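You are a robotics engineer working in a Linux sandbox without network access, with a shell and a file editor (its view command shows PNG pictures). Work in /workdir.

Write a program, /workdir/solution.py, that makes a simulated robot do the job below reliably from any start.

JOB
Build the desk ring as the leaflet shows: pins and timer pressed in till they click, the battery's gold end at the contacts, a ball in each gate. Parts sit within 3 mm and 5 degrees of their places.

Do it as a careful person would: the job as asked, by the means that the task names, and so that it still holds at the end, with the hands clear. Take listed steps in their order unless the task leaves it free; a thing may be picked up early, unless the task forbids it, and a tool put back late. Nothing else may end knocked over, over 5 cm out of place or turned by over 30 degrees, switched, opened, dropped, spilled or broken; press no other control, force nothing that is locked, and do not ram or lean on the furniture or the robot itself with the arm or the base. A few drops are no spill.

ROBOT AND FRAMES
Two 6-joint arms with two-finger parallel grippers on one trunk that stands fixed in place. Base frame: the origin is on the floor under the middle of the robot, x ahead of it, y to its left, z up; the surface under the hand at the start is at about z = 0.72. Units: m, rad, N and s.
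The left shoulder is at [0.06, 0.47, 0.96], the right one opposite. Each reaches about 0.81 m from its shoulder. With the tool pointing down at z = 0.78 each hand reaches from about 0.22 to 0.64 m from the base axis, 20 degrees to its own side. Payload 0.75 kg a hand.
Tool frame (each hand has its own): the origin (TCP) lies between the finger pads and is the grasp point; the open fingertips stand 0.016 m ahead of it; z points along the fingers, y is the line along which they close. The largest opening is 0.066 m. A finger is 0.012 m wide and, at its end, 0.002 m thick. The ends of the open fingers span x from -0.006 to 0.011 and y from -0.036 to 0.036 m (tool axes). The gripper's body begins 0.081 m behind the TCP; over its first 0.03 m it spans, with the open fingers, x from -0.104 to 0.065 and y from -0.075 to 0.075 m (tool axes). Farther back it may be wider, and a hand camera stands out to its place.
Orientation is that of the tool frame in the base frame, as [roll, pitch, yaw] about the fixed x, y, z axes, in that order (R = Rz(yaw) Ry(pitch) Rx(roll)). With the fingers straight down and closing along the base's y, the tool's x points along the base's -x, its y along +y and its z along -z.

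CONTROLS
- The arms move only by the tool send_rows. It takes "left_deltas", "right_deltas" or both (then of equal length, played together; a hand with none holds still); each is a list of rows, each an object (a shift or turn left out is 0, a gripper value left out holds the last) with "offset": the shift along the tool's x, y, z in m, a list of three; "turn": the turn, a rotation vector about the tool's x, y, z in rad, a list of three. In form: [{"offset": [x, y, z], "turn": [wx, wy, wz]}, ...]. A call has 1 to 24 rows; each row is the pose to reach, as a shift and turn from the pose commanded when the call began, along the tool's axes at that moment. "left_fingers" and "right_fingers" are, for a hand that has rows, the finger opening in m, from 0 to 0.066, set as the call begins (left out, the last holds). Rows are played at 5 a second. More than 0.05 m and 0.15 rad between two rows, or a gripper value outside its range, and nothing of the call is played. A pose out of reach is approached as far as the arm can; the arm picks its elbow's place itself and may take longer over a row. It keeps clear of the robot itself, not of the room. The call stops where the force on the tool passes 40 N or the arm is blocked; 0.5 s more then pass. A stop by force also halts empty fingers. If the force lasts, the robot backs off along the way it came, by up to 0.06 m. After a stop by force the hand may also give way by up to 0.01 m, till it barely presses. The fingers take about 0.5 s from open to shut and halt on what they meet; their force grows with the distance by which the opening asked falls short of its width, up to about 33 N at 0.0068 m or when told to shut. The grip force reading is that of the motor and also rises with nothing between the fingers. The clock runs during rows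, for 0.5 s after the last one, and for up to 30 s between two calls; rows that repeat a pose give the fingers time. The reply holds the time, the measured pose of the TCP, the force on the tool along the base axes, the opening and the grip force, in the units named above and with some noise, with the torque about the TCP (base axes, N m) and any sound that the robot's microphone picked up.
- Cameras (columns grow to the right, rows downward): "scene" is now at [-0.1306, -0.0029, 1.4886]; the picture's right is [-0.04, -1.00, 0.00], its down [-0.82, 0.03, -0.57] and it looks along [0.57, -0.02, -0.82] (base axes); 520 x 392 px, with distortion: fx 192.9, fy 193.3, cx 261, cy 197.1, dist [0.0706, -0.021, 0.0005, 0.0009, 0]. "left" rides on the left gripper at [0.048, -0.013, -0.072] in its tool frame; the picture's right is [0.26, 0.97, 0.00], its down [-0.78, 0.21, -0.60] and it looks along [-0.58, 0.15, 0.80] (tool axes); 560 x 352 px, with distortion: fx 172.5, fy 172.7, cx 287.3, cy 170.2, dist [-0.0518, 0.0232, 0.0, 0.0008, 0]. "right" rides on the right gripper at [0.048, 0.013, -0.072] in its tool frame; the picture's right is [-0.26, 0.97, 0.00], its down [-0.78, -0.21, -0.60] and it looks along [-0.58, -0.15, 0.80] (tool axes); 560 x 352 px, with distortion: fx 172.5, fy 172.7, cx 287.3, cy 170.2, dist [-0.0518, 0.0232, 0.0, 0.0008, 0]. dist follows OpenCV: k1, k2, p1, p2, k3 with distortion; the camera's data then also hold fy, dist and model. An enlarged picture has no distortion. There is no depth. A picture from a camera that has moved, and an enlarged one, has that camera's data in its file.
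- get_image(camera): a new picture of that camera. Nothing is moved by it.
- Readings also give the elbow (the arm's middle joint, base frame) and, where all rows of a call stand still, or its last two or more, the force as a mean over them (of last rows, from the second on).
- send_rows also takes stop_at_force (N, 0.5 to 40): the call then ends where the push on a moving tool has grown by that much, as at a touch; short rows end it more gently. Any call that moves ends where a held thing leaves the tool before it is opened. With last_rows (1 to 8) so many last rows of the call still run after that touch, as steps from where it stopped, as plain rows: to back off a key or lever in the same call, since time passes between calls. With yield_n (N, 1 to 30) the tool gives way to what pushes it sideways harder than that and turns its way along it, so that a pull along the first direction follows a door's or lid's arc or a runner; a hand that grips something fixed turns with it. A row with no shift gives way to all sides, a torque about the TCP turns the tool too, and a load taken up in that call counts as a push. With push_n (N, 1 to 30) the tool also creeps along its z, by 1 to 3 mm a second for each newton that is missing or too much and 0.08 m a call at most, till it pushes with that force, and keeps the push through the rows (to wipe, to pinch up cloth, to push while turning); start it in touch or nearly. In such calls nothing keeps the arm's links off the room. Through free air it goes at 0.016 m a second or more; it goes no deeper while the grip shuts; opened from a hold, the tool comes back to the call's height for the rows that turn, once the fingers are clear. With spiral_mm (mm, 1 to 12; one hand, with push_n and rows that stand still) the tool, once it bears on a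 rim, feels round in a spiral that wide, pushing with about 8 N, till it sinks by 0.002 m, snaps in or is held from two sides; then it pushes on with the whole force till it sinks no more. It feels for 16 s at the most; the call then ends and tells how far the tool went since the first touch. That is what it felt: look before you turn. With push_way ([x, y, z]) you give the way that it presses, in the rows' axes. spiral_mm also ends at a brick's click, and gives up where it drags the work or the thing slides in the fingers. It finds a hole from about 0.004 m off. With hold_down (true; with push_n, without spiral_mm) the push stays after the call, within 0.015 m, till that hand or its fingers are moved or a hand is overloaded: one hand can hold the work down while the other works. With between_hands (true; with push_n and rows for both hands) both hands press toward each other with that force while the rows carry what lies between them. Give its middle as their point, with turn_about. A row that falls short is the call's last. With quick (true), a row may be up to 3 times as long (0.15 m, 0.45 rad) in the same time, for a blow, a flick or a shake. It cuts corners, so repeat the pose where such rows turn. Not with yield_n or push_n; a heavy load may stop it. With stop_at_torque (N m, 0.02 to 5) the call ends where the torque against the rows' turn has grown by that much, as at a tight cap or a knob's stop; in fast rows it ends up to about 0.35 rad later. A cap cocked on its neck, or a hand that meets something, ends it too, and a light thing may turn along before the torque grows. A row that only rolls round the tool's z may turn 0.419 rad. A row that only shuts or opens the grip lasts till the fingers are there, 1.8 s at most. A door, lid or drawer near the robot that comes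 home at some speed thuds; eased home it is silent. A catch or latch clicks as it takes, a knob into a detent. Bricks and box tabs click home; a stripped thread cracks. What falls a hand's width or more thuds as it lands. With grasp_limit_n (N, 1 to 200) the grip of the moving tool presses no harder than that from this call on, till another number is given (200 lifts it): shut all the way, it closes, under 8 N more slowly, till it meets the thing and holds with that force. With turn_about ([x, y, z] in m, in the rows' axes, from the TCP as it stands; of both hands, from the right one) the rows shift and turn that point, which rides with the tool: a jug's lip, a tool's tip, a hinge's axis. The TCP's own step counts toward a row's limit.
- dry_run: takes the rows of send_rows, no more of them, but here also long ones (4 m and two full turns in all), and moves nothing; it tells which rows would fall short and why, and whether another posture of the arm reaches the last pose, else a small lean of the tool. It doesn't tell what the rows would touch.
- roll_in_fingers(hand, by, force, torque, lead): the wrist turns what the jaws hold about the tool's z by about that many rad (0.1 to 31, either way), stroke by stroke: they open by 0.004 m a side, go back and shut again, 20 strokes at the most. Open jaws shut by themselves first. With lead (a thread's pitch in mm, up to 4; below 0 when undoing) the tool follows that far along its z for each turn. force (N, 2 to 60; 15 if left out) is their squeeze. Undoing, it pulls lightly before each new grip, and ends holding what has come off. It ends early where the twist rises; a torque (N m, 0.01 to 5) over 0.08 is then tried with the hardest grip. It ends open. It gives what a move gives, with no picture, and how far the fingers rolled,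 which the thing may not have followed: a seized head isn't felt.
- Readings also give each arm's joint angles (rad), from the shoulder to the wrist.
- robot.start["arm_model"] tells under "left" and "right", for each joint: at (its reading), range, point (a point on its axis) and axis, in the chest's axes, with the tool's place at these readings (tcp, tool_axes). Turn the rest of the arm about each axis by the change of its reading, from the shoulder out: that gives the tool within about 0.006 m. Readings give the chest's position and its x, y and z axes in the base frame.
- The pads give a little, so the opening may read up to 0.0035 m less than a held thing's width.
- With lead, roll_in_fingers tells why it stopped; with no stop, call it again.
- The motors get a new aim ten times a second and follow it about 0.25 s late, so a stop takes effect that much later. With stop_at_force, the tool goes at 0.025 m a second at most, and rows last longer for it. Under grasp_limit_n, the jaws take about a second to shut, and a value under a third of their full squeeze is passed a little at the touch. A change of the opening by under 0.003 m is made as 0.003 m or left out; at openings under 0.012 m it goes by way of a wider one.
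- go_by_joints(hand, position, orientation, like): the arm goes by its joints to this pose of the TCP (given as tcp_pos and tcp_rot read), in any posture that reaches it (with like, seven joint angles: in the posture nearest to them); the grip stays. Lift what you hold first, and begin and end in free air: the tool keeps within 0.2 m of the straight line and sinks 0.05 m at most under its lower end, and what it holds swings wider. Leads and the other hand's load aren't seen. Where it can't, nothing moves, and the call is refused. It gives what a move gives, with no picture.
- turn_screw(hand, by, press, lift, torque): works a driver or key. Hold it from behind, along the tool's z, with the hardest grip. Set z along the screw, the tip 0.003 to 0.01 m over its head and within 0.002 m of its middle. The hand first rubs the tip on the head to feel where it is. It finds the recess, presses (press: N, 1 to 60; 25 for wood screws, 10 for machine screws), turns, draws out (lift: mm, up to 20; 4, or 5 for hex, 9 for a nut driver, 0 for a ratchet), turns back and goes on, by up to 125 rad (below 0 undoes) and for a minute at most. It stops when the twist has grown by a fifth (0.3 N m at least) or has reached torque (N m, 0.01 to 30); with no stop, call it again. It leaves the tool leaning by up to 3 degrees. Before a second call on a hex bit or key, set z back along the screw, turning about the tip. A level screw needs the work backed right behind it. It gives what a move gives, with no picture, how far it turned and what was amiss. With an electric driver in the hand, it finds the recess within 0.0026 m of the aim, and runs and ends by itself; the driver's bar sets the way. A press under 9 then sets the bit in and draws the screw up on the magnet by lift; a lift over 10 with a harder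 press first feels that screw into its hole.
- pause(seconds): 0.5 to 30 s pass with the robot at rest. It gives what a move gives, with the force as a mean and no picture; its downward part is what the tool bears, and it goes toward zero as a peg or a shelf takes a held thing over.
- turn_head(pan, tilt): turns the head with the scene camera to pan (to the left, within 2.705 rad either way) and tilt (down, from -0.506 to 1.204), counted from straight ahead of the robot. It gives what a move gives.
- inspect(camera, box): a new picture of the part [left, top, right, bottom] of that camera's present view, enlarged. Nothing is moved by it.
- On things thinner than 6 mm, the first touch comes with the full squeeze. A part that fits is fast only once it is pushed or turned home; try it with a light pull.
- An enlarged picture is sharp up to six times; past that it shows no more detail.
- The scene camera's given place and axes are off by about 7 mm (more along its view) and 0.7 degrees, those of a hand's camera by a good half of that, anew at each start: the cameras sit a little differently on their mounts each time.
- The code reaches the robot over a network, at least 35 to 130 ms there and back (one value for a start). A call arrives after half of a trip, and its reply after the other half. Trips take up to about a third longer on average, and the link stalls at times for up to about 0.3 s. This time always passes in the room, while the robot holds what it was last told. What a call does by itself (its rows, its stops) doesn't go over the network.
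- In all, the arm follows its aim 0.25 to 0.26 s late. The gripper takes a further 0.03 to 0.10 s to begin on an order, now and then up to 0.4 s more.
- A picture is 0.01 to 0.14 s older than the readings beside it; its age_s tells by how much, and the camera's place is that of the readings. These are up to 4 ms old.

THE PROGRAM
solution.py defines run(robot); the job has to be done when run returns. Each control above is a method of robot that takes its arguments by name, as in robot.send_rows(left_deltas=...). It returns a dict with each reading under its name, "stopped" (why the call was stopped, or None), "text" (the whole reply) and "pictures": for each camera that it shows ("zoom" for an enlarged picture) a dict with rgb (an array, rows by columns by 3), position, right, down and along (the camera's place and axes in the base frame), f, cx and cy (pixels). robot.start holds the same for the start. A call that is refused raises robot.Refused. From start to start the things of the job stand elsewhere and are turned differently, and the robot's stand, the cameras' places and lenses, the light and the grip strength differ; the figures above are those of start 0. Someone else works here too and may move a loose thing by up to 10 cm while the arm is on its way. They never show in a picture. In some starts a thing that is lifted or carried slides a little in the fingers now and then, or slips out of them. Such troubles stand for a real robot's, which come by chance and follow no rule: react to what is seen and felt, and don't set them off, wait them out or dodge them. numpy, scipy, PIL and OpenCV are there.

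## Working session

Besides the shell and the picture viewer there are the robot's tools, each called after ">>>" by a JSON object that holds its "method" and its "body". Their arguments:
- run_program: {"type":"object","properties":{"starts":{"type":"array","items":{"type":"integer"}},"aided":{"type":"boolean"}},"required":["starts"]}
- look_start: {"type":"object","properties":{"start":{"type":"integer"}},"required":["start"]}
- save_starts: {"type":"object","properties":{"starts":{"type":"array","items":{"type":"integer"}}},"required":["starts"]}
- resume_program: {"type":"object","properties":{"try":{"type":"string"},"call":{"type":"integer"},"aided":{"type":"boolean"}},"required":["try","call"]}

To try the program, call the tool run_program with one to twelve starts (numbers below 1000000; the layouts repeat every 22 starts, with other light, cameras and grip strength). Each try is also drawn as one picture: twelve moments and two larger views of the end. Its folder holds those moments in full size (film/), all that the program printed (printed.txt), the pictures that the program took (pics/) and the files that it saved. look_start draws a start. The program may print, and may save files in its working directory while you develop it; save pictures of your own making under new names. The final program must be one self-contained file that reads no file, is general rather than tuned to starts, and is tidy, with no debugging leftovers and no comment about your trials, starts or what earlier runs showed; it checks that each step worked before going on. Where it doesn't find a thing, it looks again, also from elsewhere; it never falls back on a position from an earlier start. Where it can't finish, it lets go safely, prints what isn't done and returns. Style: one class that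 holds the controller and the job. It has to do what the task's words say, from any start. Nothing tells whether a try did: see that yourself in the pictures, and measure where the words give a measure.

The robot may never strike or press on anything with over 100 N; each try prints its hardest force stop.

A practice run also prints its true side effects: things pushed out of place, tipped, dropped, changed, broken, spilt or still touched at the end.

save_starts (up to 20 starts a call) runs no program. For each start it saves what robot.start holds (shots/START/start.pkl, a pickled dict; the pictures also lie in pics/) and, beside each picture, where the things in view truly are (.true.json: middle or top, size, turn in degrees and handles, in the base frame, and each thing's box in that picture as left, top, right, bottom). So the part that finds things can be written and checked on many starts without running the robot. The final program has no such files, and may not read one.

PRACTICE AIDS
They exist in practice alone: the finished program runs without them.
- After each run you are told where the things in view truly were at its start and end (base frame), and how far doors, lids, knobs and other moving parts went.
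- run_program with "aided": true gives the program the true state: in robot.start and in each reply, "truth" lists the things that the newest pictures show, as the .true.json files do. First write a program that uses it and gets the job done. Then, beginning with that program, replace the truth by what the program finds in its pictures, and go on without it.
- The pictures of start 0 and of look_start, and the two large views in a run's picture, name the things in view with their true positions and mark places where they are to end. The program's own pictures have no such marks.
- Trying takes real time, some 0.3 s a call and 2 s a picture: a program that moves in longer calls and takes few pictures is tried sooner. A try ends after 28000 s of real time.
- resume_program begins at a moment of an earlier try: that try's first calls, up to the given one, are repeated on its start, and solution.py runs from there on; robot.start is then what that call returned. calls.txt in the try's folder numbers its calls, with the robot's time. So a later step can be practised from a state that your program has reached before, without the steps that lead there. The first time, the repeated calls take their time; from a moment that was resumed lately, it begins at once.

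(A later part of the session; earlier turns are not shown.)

>>> {"method": "run_program", "body": {"starts": [5,15,27,37,49,59], "aided": true}}

```text
start 5: the program ran to its end; ended at 283 s after 113 calls; force stops 0; side effects: none; picture: runs/018_start5/film.png
truly, at the start (base frame, m): ring board middle [0.514, -0.065, 0.732], turned -92.0 degrees; coil block middle [0.579, -0.264, 0.743], turned -179.0 degrees; gate block middle [0.547, -0.341, 0.735], turned -105.0 degrees; coil block middle [0.702, -0.414, 0.743], turned -122.0 degrees; gate block middle [0.502, -0.461, 0.735], turned -177.0 degrees; grey ring curve middle [0.432, 0.198, 0.734], turned 166.0 degrees; green ring curve middle [0.44, 0.399, 0.734], turned 23.0 degrees; grey ring curve middle [0.591, 0.15, 0.734], turned -63.0 degrees; green ring curve middle [0.577, 0.376, 0.734], turned 95.0 degrees; runner ball middle [0.34, -0.184, 0.728], turned -8.0 degrees; runner ball middle [0.325, -0.305, 0.728], turned 25.0 degrees; battery pack middle [0.446, 0.28, 0.729], turned 0.0 degrees; ring pin middle [0.421, -0.244, 0.74], turned -89.0 degrees; ring pin middle [0.422, -0.292, 0.74], turned -89.0 degrees; ring pin middle [0.422, -0.34, 0.74], turned -89.0 degrees; ring pin middle [0.423, -0.388, 0.74], turned -89.0 degrees
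truly, at the end (base frame, m): ring board middle [0.514, -0.065, 0.732], turned -92.0 degrees; coil block middle [0.579, -0.264, 0.743], turned -179.0 degrees; gate block middle [0.547, -0.341, 0.735], turned -105.0 degrees; coil block middle [0.702, -0.414, 0.743], turned -122.0 degrees; gate block middle [0.502, -0.461, 0.735], turned -177.0 degrees; grey ring curve middle [0.432, 0.198, 0.734], turned 166.0 degrees; green ring curve middle [0.44, 0.399, 0.734], turned 23.0 degrees; grey ring curve middle [0.591, 0.15, 0.734], turned -63.0 degrees; green ring curve middle [0.577, 0.376, 0.734], turned 95.0 degrees; runner ball middle [0.34, -0.184, 0.728], turned -8.0 degrees; runner ball middle [0.325, -0.305, 0.728], turned 25.0 degrees; battery pack middle [0.446, 0.28, 0.729], turned 0.0 degrees; ring pin middle [0.421, -0.244, 0.74], turned -89.0 degrees; ring pin middle [0.422, -0.292, 0.74], turned -89.0 degrees; ring pin middle [0.422, -0.34, 0.74], turned -89.0 degrees; ring pin middle [0.423, -0.388, 0.74], turned -89.0 degrees

start 15: the program ran to its end; ended at 279 s after 112 calls; force stops 0; side effects: none; picture: runs/018_start15/film.png
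truly, at the start (base frame, m): ring board middle [0.454, -0.036, 0.732], turned -88.0 degrees; coil block middle [0.541, -0.345, 0.743], turned -89.0 degrees; gate block middle [0.547, -0.23, 0.735], turned -155.0 degrees; coil block middle [0.656, -0.307, 0.743], turned -46.0 degrees; gate block middle [0.455, -0.389, 0.735], turned 20.0 degrees; grey ring curve middle [0.326, 0.237, 0.734], turned 94.0 degrees; green ring curve middle [0.446, 0.191, 0.734], turned -94.0 degrees; grey ring curve middle [0.554, 0.175, 0.734], turned 85.0 degrees; green ring curve middle [0.547, 0.382, 0.734], turned 53.0 degrees; runner ball middle [0.311, -0.41, 0.748], turned 115.0 degrees; battery pack middle [0.358, 0.397, 0.729], turned -25.0 degrees; ring pin middle [0.358, -0.28, 0.74], turned -88.0 degrees; ring pin middle [0.36, -0.328, 0.74], turned -88.0 degrees; ring pin middle [0.361, -0.376, 0.74], turned -88.0 degrees; ring pin middle [0.363, -0.424, 0.74], turned -88.0 degrees; lap timer middle [0.312, -0.518, 0.731], turned 76.0 degrees
truly, at the end (base frame, m): ring board middle [0.454, -0.036, 0.732], turned -88.0 degrees; coil block middle [0.541, -0.345, 0.743], turned -89.0 degrees; gate block middle [0.459, -0.23, 0.735], turned -157.0 degrees; coil block middle [0.656, -0.307, 0.743], turned -46.0 degrees; gate block middle [0.455, -0.389, 0.735], turned 20.0 degrees; grey ring curve middle [0.326, 0.237, 0.734], turned 94.0 degrees; green ring curve middle [0.446, 0.191, 0.734], turned -94.0 degrees; grey ring curve middle [0.554, 0.175, 0.734], turned 85.0 degrees; green ring curve middle [0.547, 0.382, 0.734], turned 53.0 degrees; battery pack middle [0.358, 0.397, 0.729], turned -25.0 degrees; ring pin middle [0.358, -0.28, 0.74], turned -88.0 degrees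; ring pin middle [0.36, -0.328, 0.74], turned -88.0 degrees; ring pin middle [0.361, -0.376, 0.74], turned -88.0 degrees; ring pin middle [0.363, -0.424, 0.74], turned -88.0 degrees; lap timer middle [0.312, -0.518, 0.731], turned 76.0 degrees; pin holder middle [0.336, -0.371, 0.73], turned -88.0 degrees

start 27: the program ran to its end; ended at 277 s after 112 calls; force stops 0; side effects: none; picture: runs/018_start27/film.png
truly, at the start (base frame, m): ring board middle [0.514, -0.065, 0.732], turned -92.0 degrees; coil block middle [0.579, -0.264, 0.743], turned -179.0 degrees; gate block middle [0.547, -0.341, 0.735], turned -105.0 degrees; coil block middle [0.702, -0.414, 0.743], turned -122.0 degrees; gate block middle [0.502, -0.461, 0.735], turned -177.0 degrees; grey ring curve middle [0.432, 0.198, 0.734], turned 166.0 degrees; green ring curve middle [0.44, 0.399, 0.734], turned 23.0 degrees; grey ring curve middle [0.591, 0.15, 0.734], turned -63.0 degrees; green ring curve middle [0.577, 0.376, 0.734], turned 95.0 degrees; runner ball middle [0.34, -0.184, 0.728], turned -8.0 degrees; runner ball middle [0.325, -0.305, 0.728], turned 25.0 degrees; battery pack middle [0.446, 0.28, 0.729], turned 0.0 degrees; ring pin middle [0.421, -0.244, 0.74], turned -89.0 degrees; ring pin middle [0.422, -0.292, 0.74], turned -89.0 degrees; ring pin middle [0.422, -0.34, 0.74], turned -89.0 degrees; ring pin middle [0.423, -0.388, 0.74], turned -89.0 degrees
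truly, at the end (base frame, m): ring board middle [0.514, -0.065, 0.732], turned -92.0 degrees; coil block middle [0.579, -0.264, 0.743], turned -179.0 degrees; gate block middle [0.547, -0.341, 0.735], turned -105.0 degrees; coil block middle [0.702, -0.414, 0.743], turned -122.0 degrees; gate block middle [0.502, -0.461, 0.735], turned -177.0 degrees; grey ring curve middle [0.432, 0.198, 0.734], turned 166.0 degrees; green ring curve middle [0.44, 0.399, 0.734], turned 23.0 degrees; grey ring curve middle [0.591, 0.15, 0.734], turned -63.0 degrees; green ring curve middle [0.577, 0.376, 0.734], turned 95.0 degrees; runner ball middle [0.34, -0.184, 0.728], turned -8.0 degrees; runner ball middle [0.325, -0.305, 0.728], turned 25.0 degrees; battery pack middle [0.446, 0.28, 0.729], turned 0.0 degrees; ring pin middle [0.421, -0.244, 0.74], turned -89.0 degrees; ring pin middle [0.422, -0.292, 0.74], turned -89.0 degrees; ring pin middle [0.422, -0.34, 0.74], turned -89.0 degrees; lap timer middle [0.329, -0.371, 0.736], turned 119.0 degrees

start 37: the program ran to its end; ended at 262 s after 111 calls; force stops 0; side effects: none; picture: runs/018_start37/film.png
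truly, at the start (base frame, m): ring board middle [0.454, -0.036, 0.732], turned -88.0 degrees; coil block middle [0.541, -0.345, 0.743], turned -89.0 degrees; gate block middle [0.547, -0.23, 0.735], turned -155.0 degrees; coil block middle [0.656, -0.307, 0.743], turned -46.0 degrees; gate block middle [0.455, -0.389, 0.735], turned 20.0 degrees; grey ring curve middle [0.326, 0.237, 0.734], turned 94.0 degrees; green ring curve middle [0.446, 0.191, 0.734], turned -94.0 degrees; grey ring curve middle [0.554, 0.175, 0.734], turned 85.0 degrees; green ring curve middle [0.547, 0.382, 0.734], turned 53.0 degrees; runner ball middle [0.311, -0.41, 0.748], turned 115.0 degrees; battery pack middle [0.358, 0.397, 0.729], turned -25.0 degrees; ring pin middle [0.358, -0.28, 0.74], turned -88.0 degrees; ring pin middle [0.36, -0.328, 0.74], turned -88.0 degrees; ring pin middle [0.361, -0.376, 0.74], turned -88.0 degrees; ring pin middle [0.363, -0.424, 0.74], turned -88.0 degrees; lap timer middle [0.312, -0.518, 0.731], turned 76.0 degrees
truly, at the end (base frame, m): ring board middle [0.454, -0.036, 0.732], turned -88.0 degrees; coil block middle [0.541, -0.345, 0.743], turned -89.0 degrees; gate block middle [0.547, -0.23, 0.735], turned -155.0 degrees; coil block middle [0.656, -0.307, 0.743], turned -46.0 degrees; gate block middle [0.455, -0.389, 0.735], turned 20.0 degrees; grey ring curve middle [0.326, 0.237, 0.734], turned 94.0 degrees; green ring curve middle [0.446, 0.191, 0.734], turned -94.0 degrees; grey ring curve middle [0.554, 0.175, 0.734], turned 85.0 degrees; green ring curve middle [0.547, 0.382, 0.734], turned 53.0 degrees; runner ball middle [0.261, -0.215, 0.728], turned 70.0 degrees; runner ball middle [0.311, -0.41, 0.748], turned 115.0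 degrees; battery pack middle [0.358, 0.397, 0.729], turned -25.0 degrees; ring pin middle [0.358, -0.28, 0.74], turned -88.0 degrees; ring pin middle [0.36, -0.328, 0.74], turned -88.0 degrees; ring pin middle [0.361, -0.376, 0.74], turned -88.0 degrees; ring pin middle [0.363, -0.424, 0.74], turned -88.0 degrees

start 49: the program ran to its end; ended at 268 s after 112 calls; force stops 0; side effects: none; picture: runs/018_start49/film.png
truly, at the start (base frame, m): ring board middle [0.514, -0.065, 0.732], turned -92.0 degrees; coil block middle [0.579, -0.264, 0.743], turned -179.0 degrees; gate block middle [0.547, -0.341, 0.735], turned -105.0 degrees; coil block middle [0.702, -0.414, 0.743], turned -122.0 degrees; gate block middle [0.502, -0.461, 0.735], turned -177.0 degrees; grey ring curve middle [0.432, 0.198, 0.734], turned 166.0 degrees; green ring curve middle [0.44, 0.399, 0.734], turned 23.0 degrees; grey ring curve middle [0.591, 0.15, 0.734], turned -63.0 degrees; green ring curve middle [0.577, 0.376, 0.734], turned 95.0 degrees; runner ball middle [0.34, -0.184, 0.728], turned -8.0 degrees; runner ball middle [0.325, -0.305, 0.728], turned 25.0 degrees; battery pack middle [0.446, 0.28, 0.729], turned 0.0 degrees; ring pin middle [0.421, -0.244, 0.74], turned -89.0 degrees; ring pin middle [0.422, -0.292, 0.74], turned -89.0 degrees; ring pin middle [0.422, -0.34, 0.74], turned -89.0 degrees; ring pin middle [0.423, -0.388, 0.74], turned -89.0 degrees
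truly, at the end (base frame, m): ring board middle [0.514, -0.065, 0.732], turned -92.0 degrees; coil block middle [0.579, -0.264, 0.743], turned -179.0 degrees; gate block middle [0.547, -0.341, 0.735], turned -105.0 degrees; coil block middle [0.702, -0.414, 0.743], turned -122.0 degrees; gate block middle [0.502, -0.461, 0.735], turned -177.0 degrees; grey ring curve middle [0.432, 0.198, 0.734], turned 166.0 degrees; green ring curve middle [0.44, 0.399, 0.734], turned 23.0 degrees; grey ring curve middle [0.591, 0.15, 0.734], turned -63.0 degrees; green ring curve middle [0.577, 0.376, 0.734], turned 95.0 degrees; runner ball middle [0.34, -0.184, 0.728], turned -8.0 degrees; runner ball middle [0.325, -0.305, 0.728], turned 25.0 degrees; battery pack middle [0.446, 0.28, 0.729], turned 0.0 degrees; ring pin middle [0.421, -0.244, 0.74], turned -89.0 degrees; ring pin middle [0.422, -0.292, 0.74], turned -89.0 degrees; ring pin middle [0.422, -0.34, 0.74], turned -89.0 degrees; ring pin middle [0.423, -0.388, 0.74], turned -89.0 degrees

start 59: the program ran to its end; ended at 262 s after 111 calls; force stops 0; side effects: none; picture: runs/018_start59/film.png
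truly, at the start (base frame, m): ring board middle [0.454, -0.036, 0.732], turned -88.0 degrees; coil block middle [0.541, -0.345, 0.743], turned -89.0 degrees; gate block middle [0.547, -0.23, 0.735], turned -155.0 degrees; coil block middle [0.656, -0.307, 0.743], turned -46.0 degrees; gate block middle [0.455, -0.389, 0.735], turned 20.0 degrees; grey ring curve middle [0.326, 0.237, 0.734], turned 94.0 degrees; green ring curve middle [0.446, 0.191, 0.734], turned -94.0 degrees; grey ring curve middle [0.554, 0.175, 0.734], turned 85.0 degrees; green ring curve middle [0.547, 0.382, 0.734], turned 53.0 degrees; runner ball middle [0.261, -0.215, 0.728], turned 70.0 degrees; runner ball middle [0.311, -0.41, 0.748], turned 115.0 degrees; battery pack middle [0.358, 0.397, 0.729], turned -25.0 degrees; ring pin middle [0.358, -0.28, 0.74], turned -88.0 degrees; ring pin middle [0.36, -0.328, 0.74], turned -88.0 degrees; ring pin middle [0.361, -0.376, 0.74], turned -88.0 degrees; ring pin middle [0.363, -0.424, 0.74], turned -88.0 degrees
truly, at the end (base frame, m): ring board middle [0.402, -0.076, 0.732], turned -92.0 degrees; gate block middle [0.547, -0.23, 0.735], turned -155.0 degrees; coil block middle [0.656, -0.307, 0.743], turned -46.0 degrees; gate block middle [0.455, -0.389, 0.735], turned 20.0 degrees; grey ring curve middle [0.326, 0.237, 0.734], turned 94.0 degrees; green ring curve middle [0.446, 0.191, 0.734], turned -94.0 degrees; grey ring curve middle [0.554, 0.175, 0.734], turned 85.0 degrees; green ring curve middle [0.547, 0.382, 0.734], turned 53.0 degrees; runner ball middle [0.261, -0.215, 0.728], turned 70.0 degrees; runner ball middle [0.311, -0.41, 0.748], turned 115.0 degrees; battery pack middle [0.358, 0.397, 0.729], turned -25.0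 degrees; ring pin middle [0.358, -0.28, 0.74], turned -88.0 degrees; ring pin middle [0.36, -0.328, 0.74], turned -88.0 degrees; ring pin middle [0.361, -0.376, 0.74], turned -88.0 degrees; ring pin middle [0.363, -0.424, 0.74], turned -88.0 degrees; lap timer middle [0.312, -0.518, 0.731], turned 76.0 degrees
```

```bash
cd /workdir; ls; wc -l src/*.py; cat solution.py; ls runs | tail -30
```

```text
__pycache__
dev.py
mont.py
pics
runs
shots
solution.py
src
src_bak1
start0
tmp
vt.py
   82 src/a_geom.py
  115 src/b_shape.py
  177 src/c_parts.py
  219 src/d_view.py
  173 src/e_find.py
   69 src/f_kin.py
  137 src/g_plan.py
  191 src/h_control.py
  418 src/i_job.py
 1581 total
exec(open('/workdir/tmp/dev.py').read())
def run(robot):
    j=Dev(robot); rng=np.random.default_rng(int(abs(robot.start['right_tcp_pos'][0])*1e4)); R=[]
    for a in j.arms: j.park(a)
    a=j.arms[0]
    for n in range(36):
        while True:
            r,b=rng.uniform(.35,.66),rng.uniform(0,1.0); G=pointing([.06+r*np.cos(b),-.47+r*np.sin(b),.80],b+rng.uniform(-1.5,1.5),rng.uniform(0,.6))
            if leeway(joints_for(a,G))>0 and leeway(joints_for(a,shift(0,0,.06)@G))>0 and G[0,3]<.62: break
        j.follow(a,[joints_for(a,shift(*rng.normal(0,.002,2),.06)@G)])
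        hs=[[50,40,30,19,8],[50,40,30,22,16,11.5,8],[50,40,30,22,17,14,12,10,8]][n%3]; h2=[[4,0],[6,4,2,0]][n//3%2]
        rec=dict(v=(n%3,n//3%2),q0=j.joints(a))
        for k,H in enumerate((hs,h2)):
            P=[joints_for(a,shift(0,0,h*MM)@G) for h in H]; j.follow(a,P); rec[k]=(P[-1],a.aim,j.joints(a))
        R.append(rec)
    pickle.dump(R,open('R.pkl','wb'))
013_start23
013_start24
013_start25
013_start26
013_start27
013_start28
013_start29
013_start30
013_start31
013_start32
014_start33
014_start34
014_start35
014_start36
014_start37
014_start38
014_start39
014_start40
014_start41
015_start5
016_start5
017_start0
017_start15
017_start5
018_start15
018_start27
018_start37
018_start49
018_start5
018_start59
```

```bash
cd /workdir; cat src/a_geom.py src/b_shape.py src/c_parts.py
```

```text
import itertools
from types import SimpleNamespace as Record

import cv2
import numpy as np
from scipy.optimize import least_squares
from scipy.spatial import ConvexHull
from scipy.spatial.transform import Rotation

MM = 1e-3
DEG = np.pi / 180
UP = np.array([0.0, 0.0, 1.0])


# ---------------------------------------------------------------- frames

def turn(vector):
    return cv2.Rodrigues(np.asarray(vector, float))[0]


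def turn_of(rotation):
    return Rotation.from_matrix(rotation[:3, :3]).as_rotvec()


def frame(rotation, place=(0, 0, 0)):
    pose = np.zeros(np.broadcast_shapes(np.shape(rotation)[:-2], np.shape(place)[:-1]) + (4, 4))
    pose[..., :3, :3], pose[..., :3, 3], pose[..., 3, 3] = rotation, place, 1
    return pose


def shift(*place):
    return frame(np.eye(3), place[0] if len(place) == 1 else place)


def about(axis, angle):
    """The pose (or poses) turned about the x, y or z axis."""
    pose = frame(np.eye(3), np.zeros(np.shape(angle) + (3,)))
    i, j = {'x': (1, 2), 'y': (2, 0), 'z': (0, 1)}[axis]
    pose[..., i, i] = pose[..., j, j] = np.cos(angle)
    pose[..., j, i], pose[..., i, j] = np.sin(angle), -np.sin(angle)
    return pose


def inverse(pose):
    back = np.swapaxes(pose[..., :3, :3], -1, -2)
    return frame(back, -(back @ pose[..., :3, 3:])[..., 0])


def apply(pose, points):
    return np.asarray(points) @ pose[:3, :3].T + pose[:3, 3]


def unit(v):
    return v / np.maximum(np.linalg.norm(v, axis=-1, keepdims=True), 1e-12)


def difference(pose, origin):
    """Shift and turn from origin to pose, along the axes that both are given in."""
    return np.r_[pose[:3, 3] - origin[:3, 3], turn_of(pose[:3, :3] @ origin[:3, :3].T)]


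def displaced(pose, step):
    return frame(turn(step[3:]) @ pose[:3, :3], pose[:3, 3] + step[:3])


def heading(pose):
    return np.arctan2(pose[1, 0], pose[0, 0])


def levelled(pose, height):
    return shift(*pose[:2, 3], height) @ about('z', heading(pose))


def wrap(angle):
    return (angle + np.pi) % (2 * np.pi) - np.pi


def turn_between(a, b):
    axis = np.cross(a, b)
    return turn(unit(axis) * np.arctan2(np.linalg.norm(axis), a @ b))


# ---------------------------------------------------------------- shapes (drawn in mm)

def triangulate(points):
    """Triangles that fill a flat polygon, by clipping its ears."""
    normal = np.cross(points, np.roll(points, -1, 0)).sum(0)
    left, triangles = list(range(len(points))), []
    while len(left) > 3:
        for k in range(len(left)):
            ear = [left[k - 1], left[k], left[(k + 1) % len(left)]]
            a, b, c = points[ear]
            rest = points[[i for i in left if i not in ear]]
            sides = [np.cross(q - p, rest - p) @ normal for p, q in ((a, b), (b, c), (c, a))]
            if np.cross(b - a, c - b) @ normal > 0 and not (np.min(sides, 0) > 1e-9).any():
                break
        triangles.append(ear)
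        left.pop(k)
    return triangles + [left]


def loft(rings, colour, caps=True):
    """The solid that runs through a series of equally long point rings."""
    rings = np.asarray(rings, float)
    count, size = rings.shape[:2]
    faces = [[r * size + i, r * size + (i + 1) % size, (r + 1) * size + (i + 1) % size, (r + 1) * size + i]
             for r in range(count - 1) for i in range(size)]
    if caps:
        faces += [list(range(size))[::-1], list(range((count - 1) * size, count * size))]
    points = rings.reshape(-1, 3)
    volume = sum(np.cross(points[f], np.roll(points[f], -1, 0)).sum(0) @ points[f[0]] for f in faces)
    return points, [f[::-1] for f in faces] if caps and volume < 0 else faces, colour


def rectangle(x0, x1, y0, y1, z):
    return [(x0, y0, z), (x1, y0, z), (x1, y1, z), (x0, y1, z)]


def box(x0, x1, y0, y1, z0, z1, colour, bevel=0):
    rings = [rectangle(x0, x1, y0, y1, z0), rectangle(x0, x1, y0, y1, z1 - bevel)]
    if bevel:
        rings.append(rectangle(x0 + bevel, x1 - bevel, y0 + bevel, y1 - bevel, z1))
    return loft(rings, colour)


def circle(radius, z, x=0, y=0, count=24):
    a = np.arange(count) * 2 * np.pi / count
    radius = radius * (1 + 3.3 / count ** 2)
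    return np.c_[x + radius * np.cos(a), y + radius * np.sin(a), np.full(count, z)]


def lathe(profile, colour, count=24):
    return loft([circle(r, z, count=count) for r, z in profile], colour)


def decal(ring, colour):
    return np.asarray(ring, float), [list(range(len(ring)))], colour


def moved(solid, pose):
    return apply(pose, solid[0]), solid[1], solid[2]


def make_shape(solids, spacing=1.5):
    """A rigid thing as coloured triangles and as points along its edges, in metres."""
    corners, triangles, colours, edges, start = [], [], [], [], 0
    for points, faces, colour in solids:
        beside = {}
        for face in faces:
            ring = points[face]
            normal = unit(np.cross(ring - ring[0], np.roll(ring, -1, 0) - ring[0]).sum(0))
            fan = [[0, 1, 2], [0, 2, 3]] if len(face) == 4 else triangulate(ring)
            triangles += [[start + face[i] for i in t] for t in fan]
            colours += [colour] * len(fan)
            for a, b in zip(face, face[1:] + face[:1]):
                beside.setdefault((min(a, b), max(a, b)), []).append(normal)
        for (a, b), normals in beside.items():
            sharp = len(normals) == 1 or normals[0] @ normals[1] < np.cos(24 * DEG)
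            count = max(1, round(np.linalg.norm(points[a] - points[b]) / spacing))
            edges += [(start + a, start + b, (i + 0.5) / count, sharp, *normals[0], *normals[-1])
                      for i in range(count)]
        corners.append(points)
        start += len(points)
    corners, edges = np.vstack(corners) * MM, np.array(edges)
    a, b = corners[edges[:, :2].astype(int).T]
    middle = (corners.min(0) + corners.max(0)) / 2
    return Record(corners=corners, triangles=corners[triangles], colours=np.array(colours), edges=edges,
                  points=a + (b - a) * edges[:, 2:3], tangents=unit(b - a), sharp=edges[:, 3] > 0,
                  normals=(edges[:, 4:7], edges[:, 7:10]), middle=middle,
                  radius=np.linalg.norm(corners - middle, axis=1).max())


def cast(triangles, rays):
    """Where rays from the origin first meet the triangles: share of the ray, and which triangle."""
    a, b, c = triangles.transpose(1, 0, 2)
    volume = np.einsum('ij,ij->i', a, np.cross(b, c))
    front = np.flatnonzero(volume < -1e-15)
    if not len(front) or not len(rays):
        return np.full(len(rays), np.inf), np.zeros(len(rays), int)
    a, b, c, rays = a[front], b[front], c[front], rays.astype(np.float32)
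    u, v, w = (rays @ np.cross(p, q).T.astype(np.float32) for p, q in ((a, b), (b, c), (c, a)))
    inside = np.maximum(np.maximum(u, v), w) <= 0
    share = np.where(inside, volume[front].astype(np.float32) / np.minimum(u + v + w, -1e-20), np.inf)
    first = share.argmin(1)
    return share[np.arange(len(rays)), first], front[first]



def skin_of(shape, spacing):
    """Points all over a shape's surface, about this far apart."""
    points = []
    for a, b, c in shape.triangles:
        a, b, c = min(((a, b, c), (b, c, a), (c, a, b)), key=lambda t: np.linalg.norm(t[1] - t[2]))
        u, v = (np.linspace(0, 1, int(np.linalg.norm(side) / spacing) + 2) for side in (b - a, c - b))
        points.append((a + u[:, None, None] * (b - a + v[:, None] * (c - b))).reshape(-1, 3))
    points = np.vstack(points)
    return points[np.unique(np.round(points / (0.7 * spacing)) @ (1e8, 1e4, 1), return_index=True)[1]]


# ---------------------------------------------------------------- the kit

TABLE, BOARD_TOP, TRAY_TOP = 0.72, 0.734, 0.74
HALF_TURN = about('z', np.pi)


def finger_pair(opening, margin=0.0, root=-90):
    """Both fingers in the grip frame; with a margin they are drawn that much too large."""
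    m = margin
    side = [(5 + m, 16 + m), (15.3 + m, -35.9), (22.3 + m, -44), (23 + m, -62), (17, -66), (17, -90), (-22, -90),
            (-29.1 - m, -51.6), (-5 - m, 16 + m)]
    if root > -90:
        side = [side[0], (5 + 0.1985 * (16 - root), root), (-5 - 0.357 * (16 - root), root), side[-1]]
    faces = [[(x, opening / 2 + start + slope * (16 - z), z) for x, z in side]
             for start, slope in ((-0.1 - m, 0.101), (1.8 + m, 0.45))]
    return [loft(np.array(faces) * (1, sign, 1), 'black') for sign in (1, -1)]


def track_section():
    channel = [(9 * np.cos(a), 28.85 - 9 * np.sin(a)) for a in np.linspace(0, np.pi, 9)]
    return [(-18, 0), (18, 0), (18, 23.7), (11.9, 28.85), *channel, (-11.9, 28.85), (-18, 23.7)]


def tenons(colour):
    tenon = loft([[(26.8, -5 + b, z), (37 - b, -8.35 + 1.3 * b, z), (37 - b, 8.35 - 1.3 * b, z), (26.8, 5 - b, z)]
                  for z, b in ((0, 0), (8, 0), (10.8, 1.8))], colour)
    return [tenon, moved(tenon, HALF_TURN)]


def gate_solids():
    pad = box(-6.8, 6.8, 18, 20.9, 11.3, 22.2, 'black')
    body = loft([[(x, y, z) for y, z in track_section()] for x in (-26.8, 26.8)], 'orange')
    return [body, pad, moved(pad, HALF_TURN)] + tenons('orange')


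def coil_solids():
    level = shift(0, 0, 28.7) @ about('y', np.pi / 2)
    end = [moved(lathe([(17.8, 17.8), (17.8, 26.6)], 'black'), level), moved(decal(circle(8.7, 26.62), 'black'), level)]
    winding = moved(lathe([(16, -17.8), (16, 17.8)], 'copper'), level)
    return [box(-26.8, 26.8, -18, 18, 0, 13.4, 'black'), winding] + end + [moved(s, HALF_TURN) for s in end] + tenons('black')


def curve_solids(colour):
    body = loft([[((70 + y) * np.sin(a), (70 + y) * np.cos(a) - 70, z) for y, z in track_section()]
                 for a in np.linspace(-44.75, 44.75, 15) * DEG], colour)
    eye = [(10.7 * np.cos(a), 34 + 10.7 * np.sin(a)) for a in np.linspace(-0.57, np.pi + 0.57, 15)]
    lug = loft([[(x, y, z) for x, y in [(9, 17), *eye, (-9, 17)]] for z in (0, 7.4)], colour)
    return [body, lug, decal(circle(4.2, 7.42, 0, 34), colour)]


def timer_solids():
    blades = [box(-9, end, y - 0.4, y + 0.4, 0, 7.5, 'steel') for end, y in ((9.3, 8.85), (1.1, -9.2))]
    return [box(-22.8, 22.8, -17.8, 17.8, 7.5, 22.6, 'purple'), decal(rectangle(-18.2, 18.2, -4.1, 8.8, 22.65), 'black'),
            decal(rectangle(-19.5, 19.5, 11.9, 15.9, 22.65), 'white')] + blades


def battery_solids():
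    return [box(-23.8, 12.5, -12.7, 12.7, 0, 17.6, 'blue'), box(12.5, 23.8, -12.7, 12.7, 0, 17.6, 'gold')]


def pin_solids():
    return [lathe([(2.3, 0), (3.9, 3), (3.9, 17.3), (7.8, 17.3), (7.8, 32.7)], 'black')]


def ball_solids():
    return [lathe([(8.03 * np.sin(a), -8.03 * np.cos(a)) for a in np.linspace(0.1, np.pi - 0.1, 12)], 'steel')]


TRAY_PINS = [(x, 24.8) for x in (-89.6, -41.6, 6.4, 54.4)]
TRAY_BALLS = [(x, -27.6) for x in (-64.5, -17)]


def tray_solids():
    holes = [decal(circle(4.3, 20.02, x, y), 'black') for x, y in TRAY_PINS + TRAY_BALLS]
    return [box(-115, 115, -50, 50, 0, 20, 'yellow'), decal(rectangle(65, 85, -35, -15, 20.02), 'black')] + holes


def board_solids():
    solids = [box(-122, 122, -122, 122, -14, 0, 'wood')]
    for k, colour in enumerate(('black', 'orange') * 2):
        solids += [moved(solid, about('z', k * np.pi / 2))
                   for solid in (box(-11, 11, 91, 103, 0, 6, colour), decal(circle(4, 0.02, 100.5, 100.5), 'black'))]
    solids += [box(-18, 18, 14, 49.5, 0, 9.8, 'slate'), decal(rectangle(-15.1, 15.1, 45.8, 49.4, 9.85), 'white'),
               decal(rectangle(-10, 10, 39.1, 41.6, 9.85), 'black'), decal(rectangle(-9.8, 2.1, 21.1, 23.7, 9.85), 'black')]
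    walls = ((0, 0), (0, 7.7), (1.15, 7.7), (4, 6.4), (4, 0))
    solids += [loft([rectangle(-28.7 + i, 28.7 - i, -51.6 + i, -16.2 - i, z) for i, z in walls], 'black', caps=False)]
    return solids + [box(28.7, 37.8, y, y + 7.8, 0, 6.6, 'gold') for y in (-44.7, -30.9)]


def leaflet_solids():
    panels = [decal(rectangle(-93, -6, *span, 0.02), 'white') for span in ((-204, -102), (-102, 51), (51, 204))]
    return [moved(solid, about('y', 120 * DEG) @ about('x', np.pi)) for solid in [box(-297, 0, -210, 210, -4, 0, 'white')] + panels]


def resting_poses(shape, centre):
    """The ways in which a shape can lie on a level top, the one with the broadest footing first."""
    hull, footing = ConvexHull(shape.corners), {}
    for triangle, plane in zip(shape.corners[hull.simplices], hull.equations):
        sides = np.cross(np.roll(triangle, -1, 0) - triangle, centre - triangle) @ plane[:3]
        area, stable = footing.get(key := tuple(np.round(plane[:3], 2) + 0.0), (0, False))
        footing[key] = area + abs(sides.sum()), stable or sides.min() * sides.max() >= -1e-14
    rests = []
    for normal, (area, stable) in sorted(footing.items(), key=lambda item: -item[1][0]):
        if stable and area > 2e-4 and all(rest[2, :3] @ normal > -0.9 for rest in rests):
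            rests.append(frame(turn_between(unit(np.array(normal) + (0, 1e-9, 0)), -UP)))
    return rests


def grips_of(skin, pinches, reach, signs):
    """All grips round the pinches (point, closing axis, width, cost) in which only the pads meet the part."""
    poses, widths, costs = [], [], []
    for point, axis, width, cost in pinches:
        for y, angle in itertools.product(np.outer(signs, axis), np.arange(48) * np.pi / 24):
            z = turn(y * angle) @ unit(np.cross(y, np.cross(y, UP + 1e-9)))
            pose = frame(np.c_[np.cross(y, z), y, z], (np.array(point) - (16 - reach) * z) * MM)
            px, py, pz = apply(inverse(pose), skin).T / MM
            back, aside = 16 - pz, np.abs(py) - width / 2
            if not ((back > -1) & (px < 6.5 + 0.2 * back) & (px > -6.5 - 0.36 * back) & (aside > 0.9 + 0.1 * back)
                    & (aside < 8 + 0.45 * back) | (back > 70) & (np.abs(py) < 75) & (np.abs(px) < 40)).any():
                poses.append(pose), widths.append(width * MM), costs.append(cost)
    return Record(poses=np.array(poses), widths=np.array(widths), costs=np.array(costs))


def make_kind(name, colour, solids, seats=(), pinches=(), turns=(np.eye(4),), centre=None, rests=None, reach=3.5,
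              entry=(), release=0.0):
    """A kind of part. seats: its places on the board; turns: the turns that leave it looking the same;
    entry: the points (mm from the seat) by which it goes in; release: how far above the seat it is let go."""
    shape = make_shape(solids, 1.5 if pinches else 2.5)
    centre = shape.middle if centre is None else np.array(centre) * MM
    rests = [np.eye(4)] + [r for r in resting_poses(shape, centre) if r[2, 2] < 0.99] if rests is None else rests
    skin, footing = skin_of(shape, 1.5 * MM), skin_of(shape, 3 * MM)
    footing = footing[footing[:, 2] > 17.2 * MM] if name == 'pin' else footing
    rests = [shift(np.r_[-apply(r, shape.middle)[:2], -apply(r, footing)[:, 2].min()]) @ r for r in rests]
    return Record(name=name, colour=colour, solids=solids, shape=shape, skin=skin, footing=footing,
                  rests=rests, centre=centre, seats=list(seats), turns=np.array(turns), entry=np.array(entry) * MM, release=release,
                  grips=grips_of(skin, pinches, reach, (1, -1) if len(turns) == 1 else (1,)) if pinches else None)


def make_kit():
    """The kinds of things: board, tray, leaflet, and the parts in the order of the leaflet's steps."""
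    x, y = (1, 0, 0), (0, 1, 0)
    both_ways = np.eye(4), HALF_TURN
    sides = [about('z', k * np.pi / 2) @ shift(0, 0.097, 0) for k in range(4)]
    corners = [about('z', (k - 0.5) * np.pi / 2) @ shift(0, 0.027 * np.sqrt(2) + 0.07, 0) for k in range(4)]
    round_coil = [((along, 0, 28.7), (0, np.cos(a), np.sin(a)), width, 0.4 + abs(along) / 25 + 2 * abs(a))
                  for along, width in ((0, 32), (-22, 35.6), (22, 35.6)) for a in np.arange(-2, 3) * 17 * DEG]
    along_curve = [((70 * np.sin(a), 70 * np.cos(a) - 70, 17.5), (np.sin(a), np.cos(a), 0), 36.3, 4 * a * a)
                   for a in np.arange(-4, 5) * 9 * DEG]
    ball_turns = [about('z', a * DEG) @ about('y', b * DEG) @ about('x', c * DEG)
                  for a in range(0, 360, 15) for b in range(-45, 31, 15) for c in (-15, 0, 15)]
    parts = [
        make_kind('coil block', 'copper', coil_solids(), sides[::2], turns=both_ways, centre=(0, 0, 22), entry=[(0, 0, 9)],
                  pinches=round_coil + [((0, 0, 10), y, 36, 0), ((0, 0, 17.5), x, 53.5, 0.5), ((0, 0, 20), x, 53.5, 1.0)]),
        make_kind('gate block', 'orange', gate_solids(), sides[1::2], turns=both_ways, centre=(0, 0, 12), entry=[(0, 0, 9)],
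                  pinches=[((0, 0, 17.5), y, 41.8, 0), ((0, 0, 17), x, 53.6, 0.6),
                           ((-19, 0, 18), y, 36, 1.2), ((19, 0, 18), y, 36, 1.2)]),
        *[make_kind(f'{colour} curve', colour, curve_solids(colour), corners[k::2], along_curve, centre=(0, -5, 12),
                    entry=[(0, 3.5, 45), (0, 3.5, 14), (0, 0.8, 13)]) for k, colour in enumerate(('grey', 'green'))],
        make_kind('pin', 'black', pin_solids(), [c @ shift(0, 0.034, -0.0099) for c in corners],
                  [((0, 0, 24.5), y, 15.6, 0), ((0, 0, 28.5), y, 15.6, 0.3), ((0, 0, 16.35), UP, 32.7, 2)],
                  about('z', np.arange(24) * np.pi / 12), (0, 0, 22), [np.eye(4), about('y', np.pi / 2), about('y', np.pi)],
                  reach=4, entry=[(0, 0, 20)], release=8 * MM),
        make_kind('timer', 'purple', timer_solids(), [shift(0, 0.0316, 0.0023)], centre=(0, 0, 15), entry=[(0, 0, 11)],
                  pinches=[((0, 0, 16), y, 36, 0), ((0, 0, 16), x, 46, 0.1)]),
        make_kind('battery', 'blue', battery_solids(), [shift(0, -0.0339, 0)], entry=[(0, 0, 11)],
                  pinches=[((0, 0, z), axis, width, 0.1 * (z - 9)) for axis, width in ((y, 26), (x, 48)) for z in (9, 14.5)],
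                  release=1.5 * MM),
        make_kind('ball', 'steel', ball_solids(), [s @ shift(0, 0, 0.0279) for s in sides[1::2]], [((0, 0, 0), y, 16, 0)],
                  ball_turns, rests=[np.eye(4)], reach=3, entry=[(0, 0, 14)], release=2 * MM)]
    straight = parts[-1].grips.poses[:, 2, 2] < -0.999
    parts[-1].grips = Record(**{key: values[straight][:1] for key, values in vars(parts[-1].grips).items()})
    handles = [((0, 31.8, 7.5), x, 36, 0.2), ((0, 31.8, 7.5), y, 35.5, 0.2), ((0, -33.9, 6.5), y, 35.4, 0)]
    board = make_kind('board', 'wood', board_solids(), pinches=handles, centre=(0, 0, 0), rests=[np.eye(4)], reach=2.5)
    tray = make_kind('tray', 'yellow', tray_solids(), rests=[np.eye(4)])
    return board, tray, make_kind('leaflet', 'white', leaflet_solids(), rests=[np.eye(4)]), parts
```

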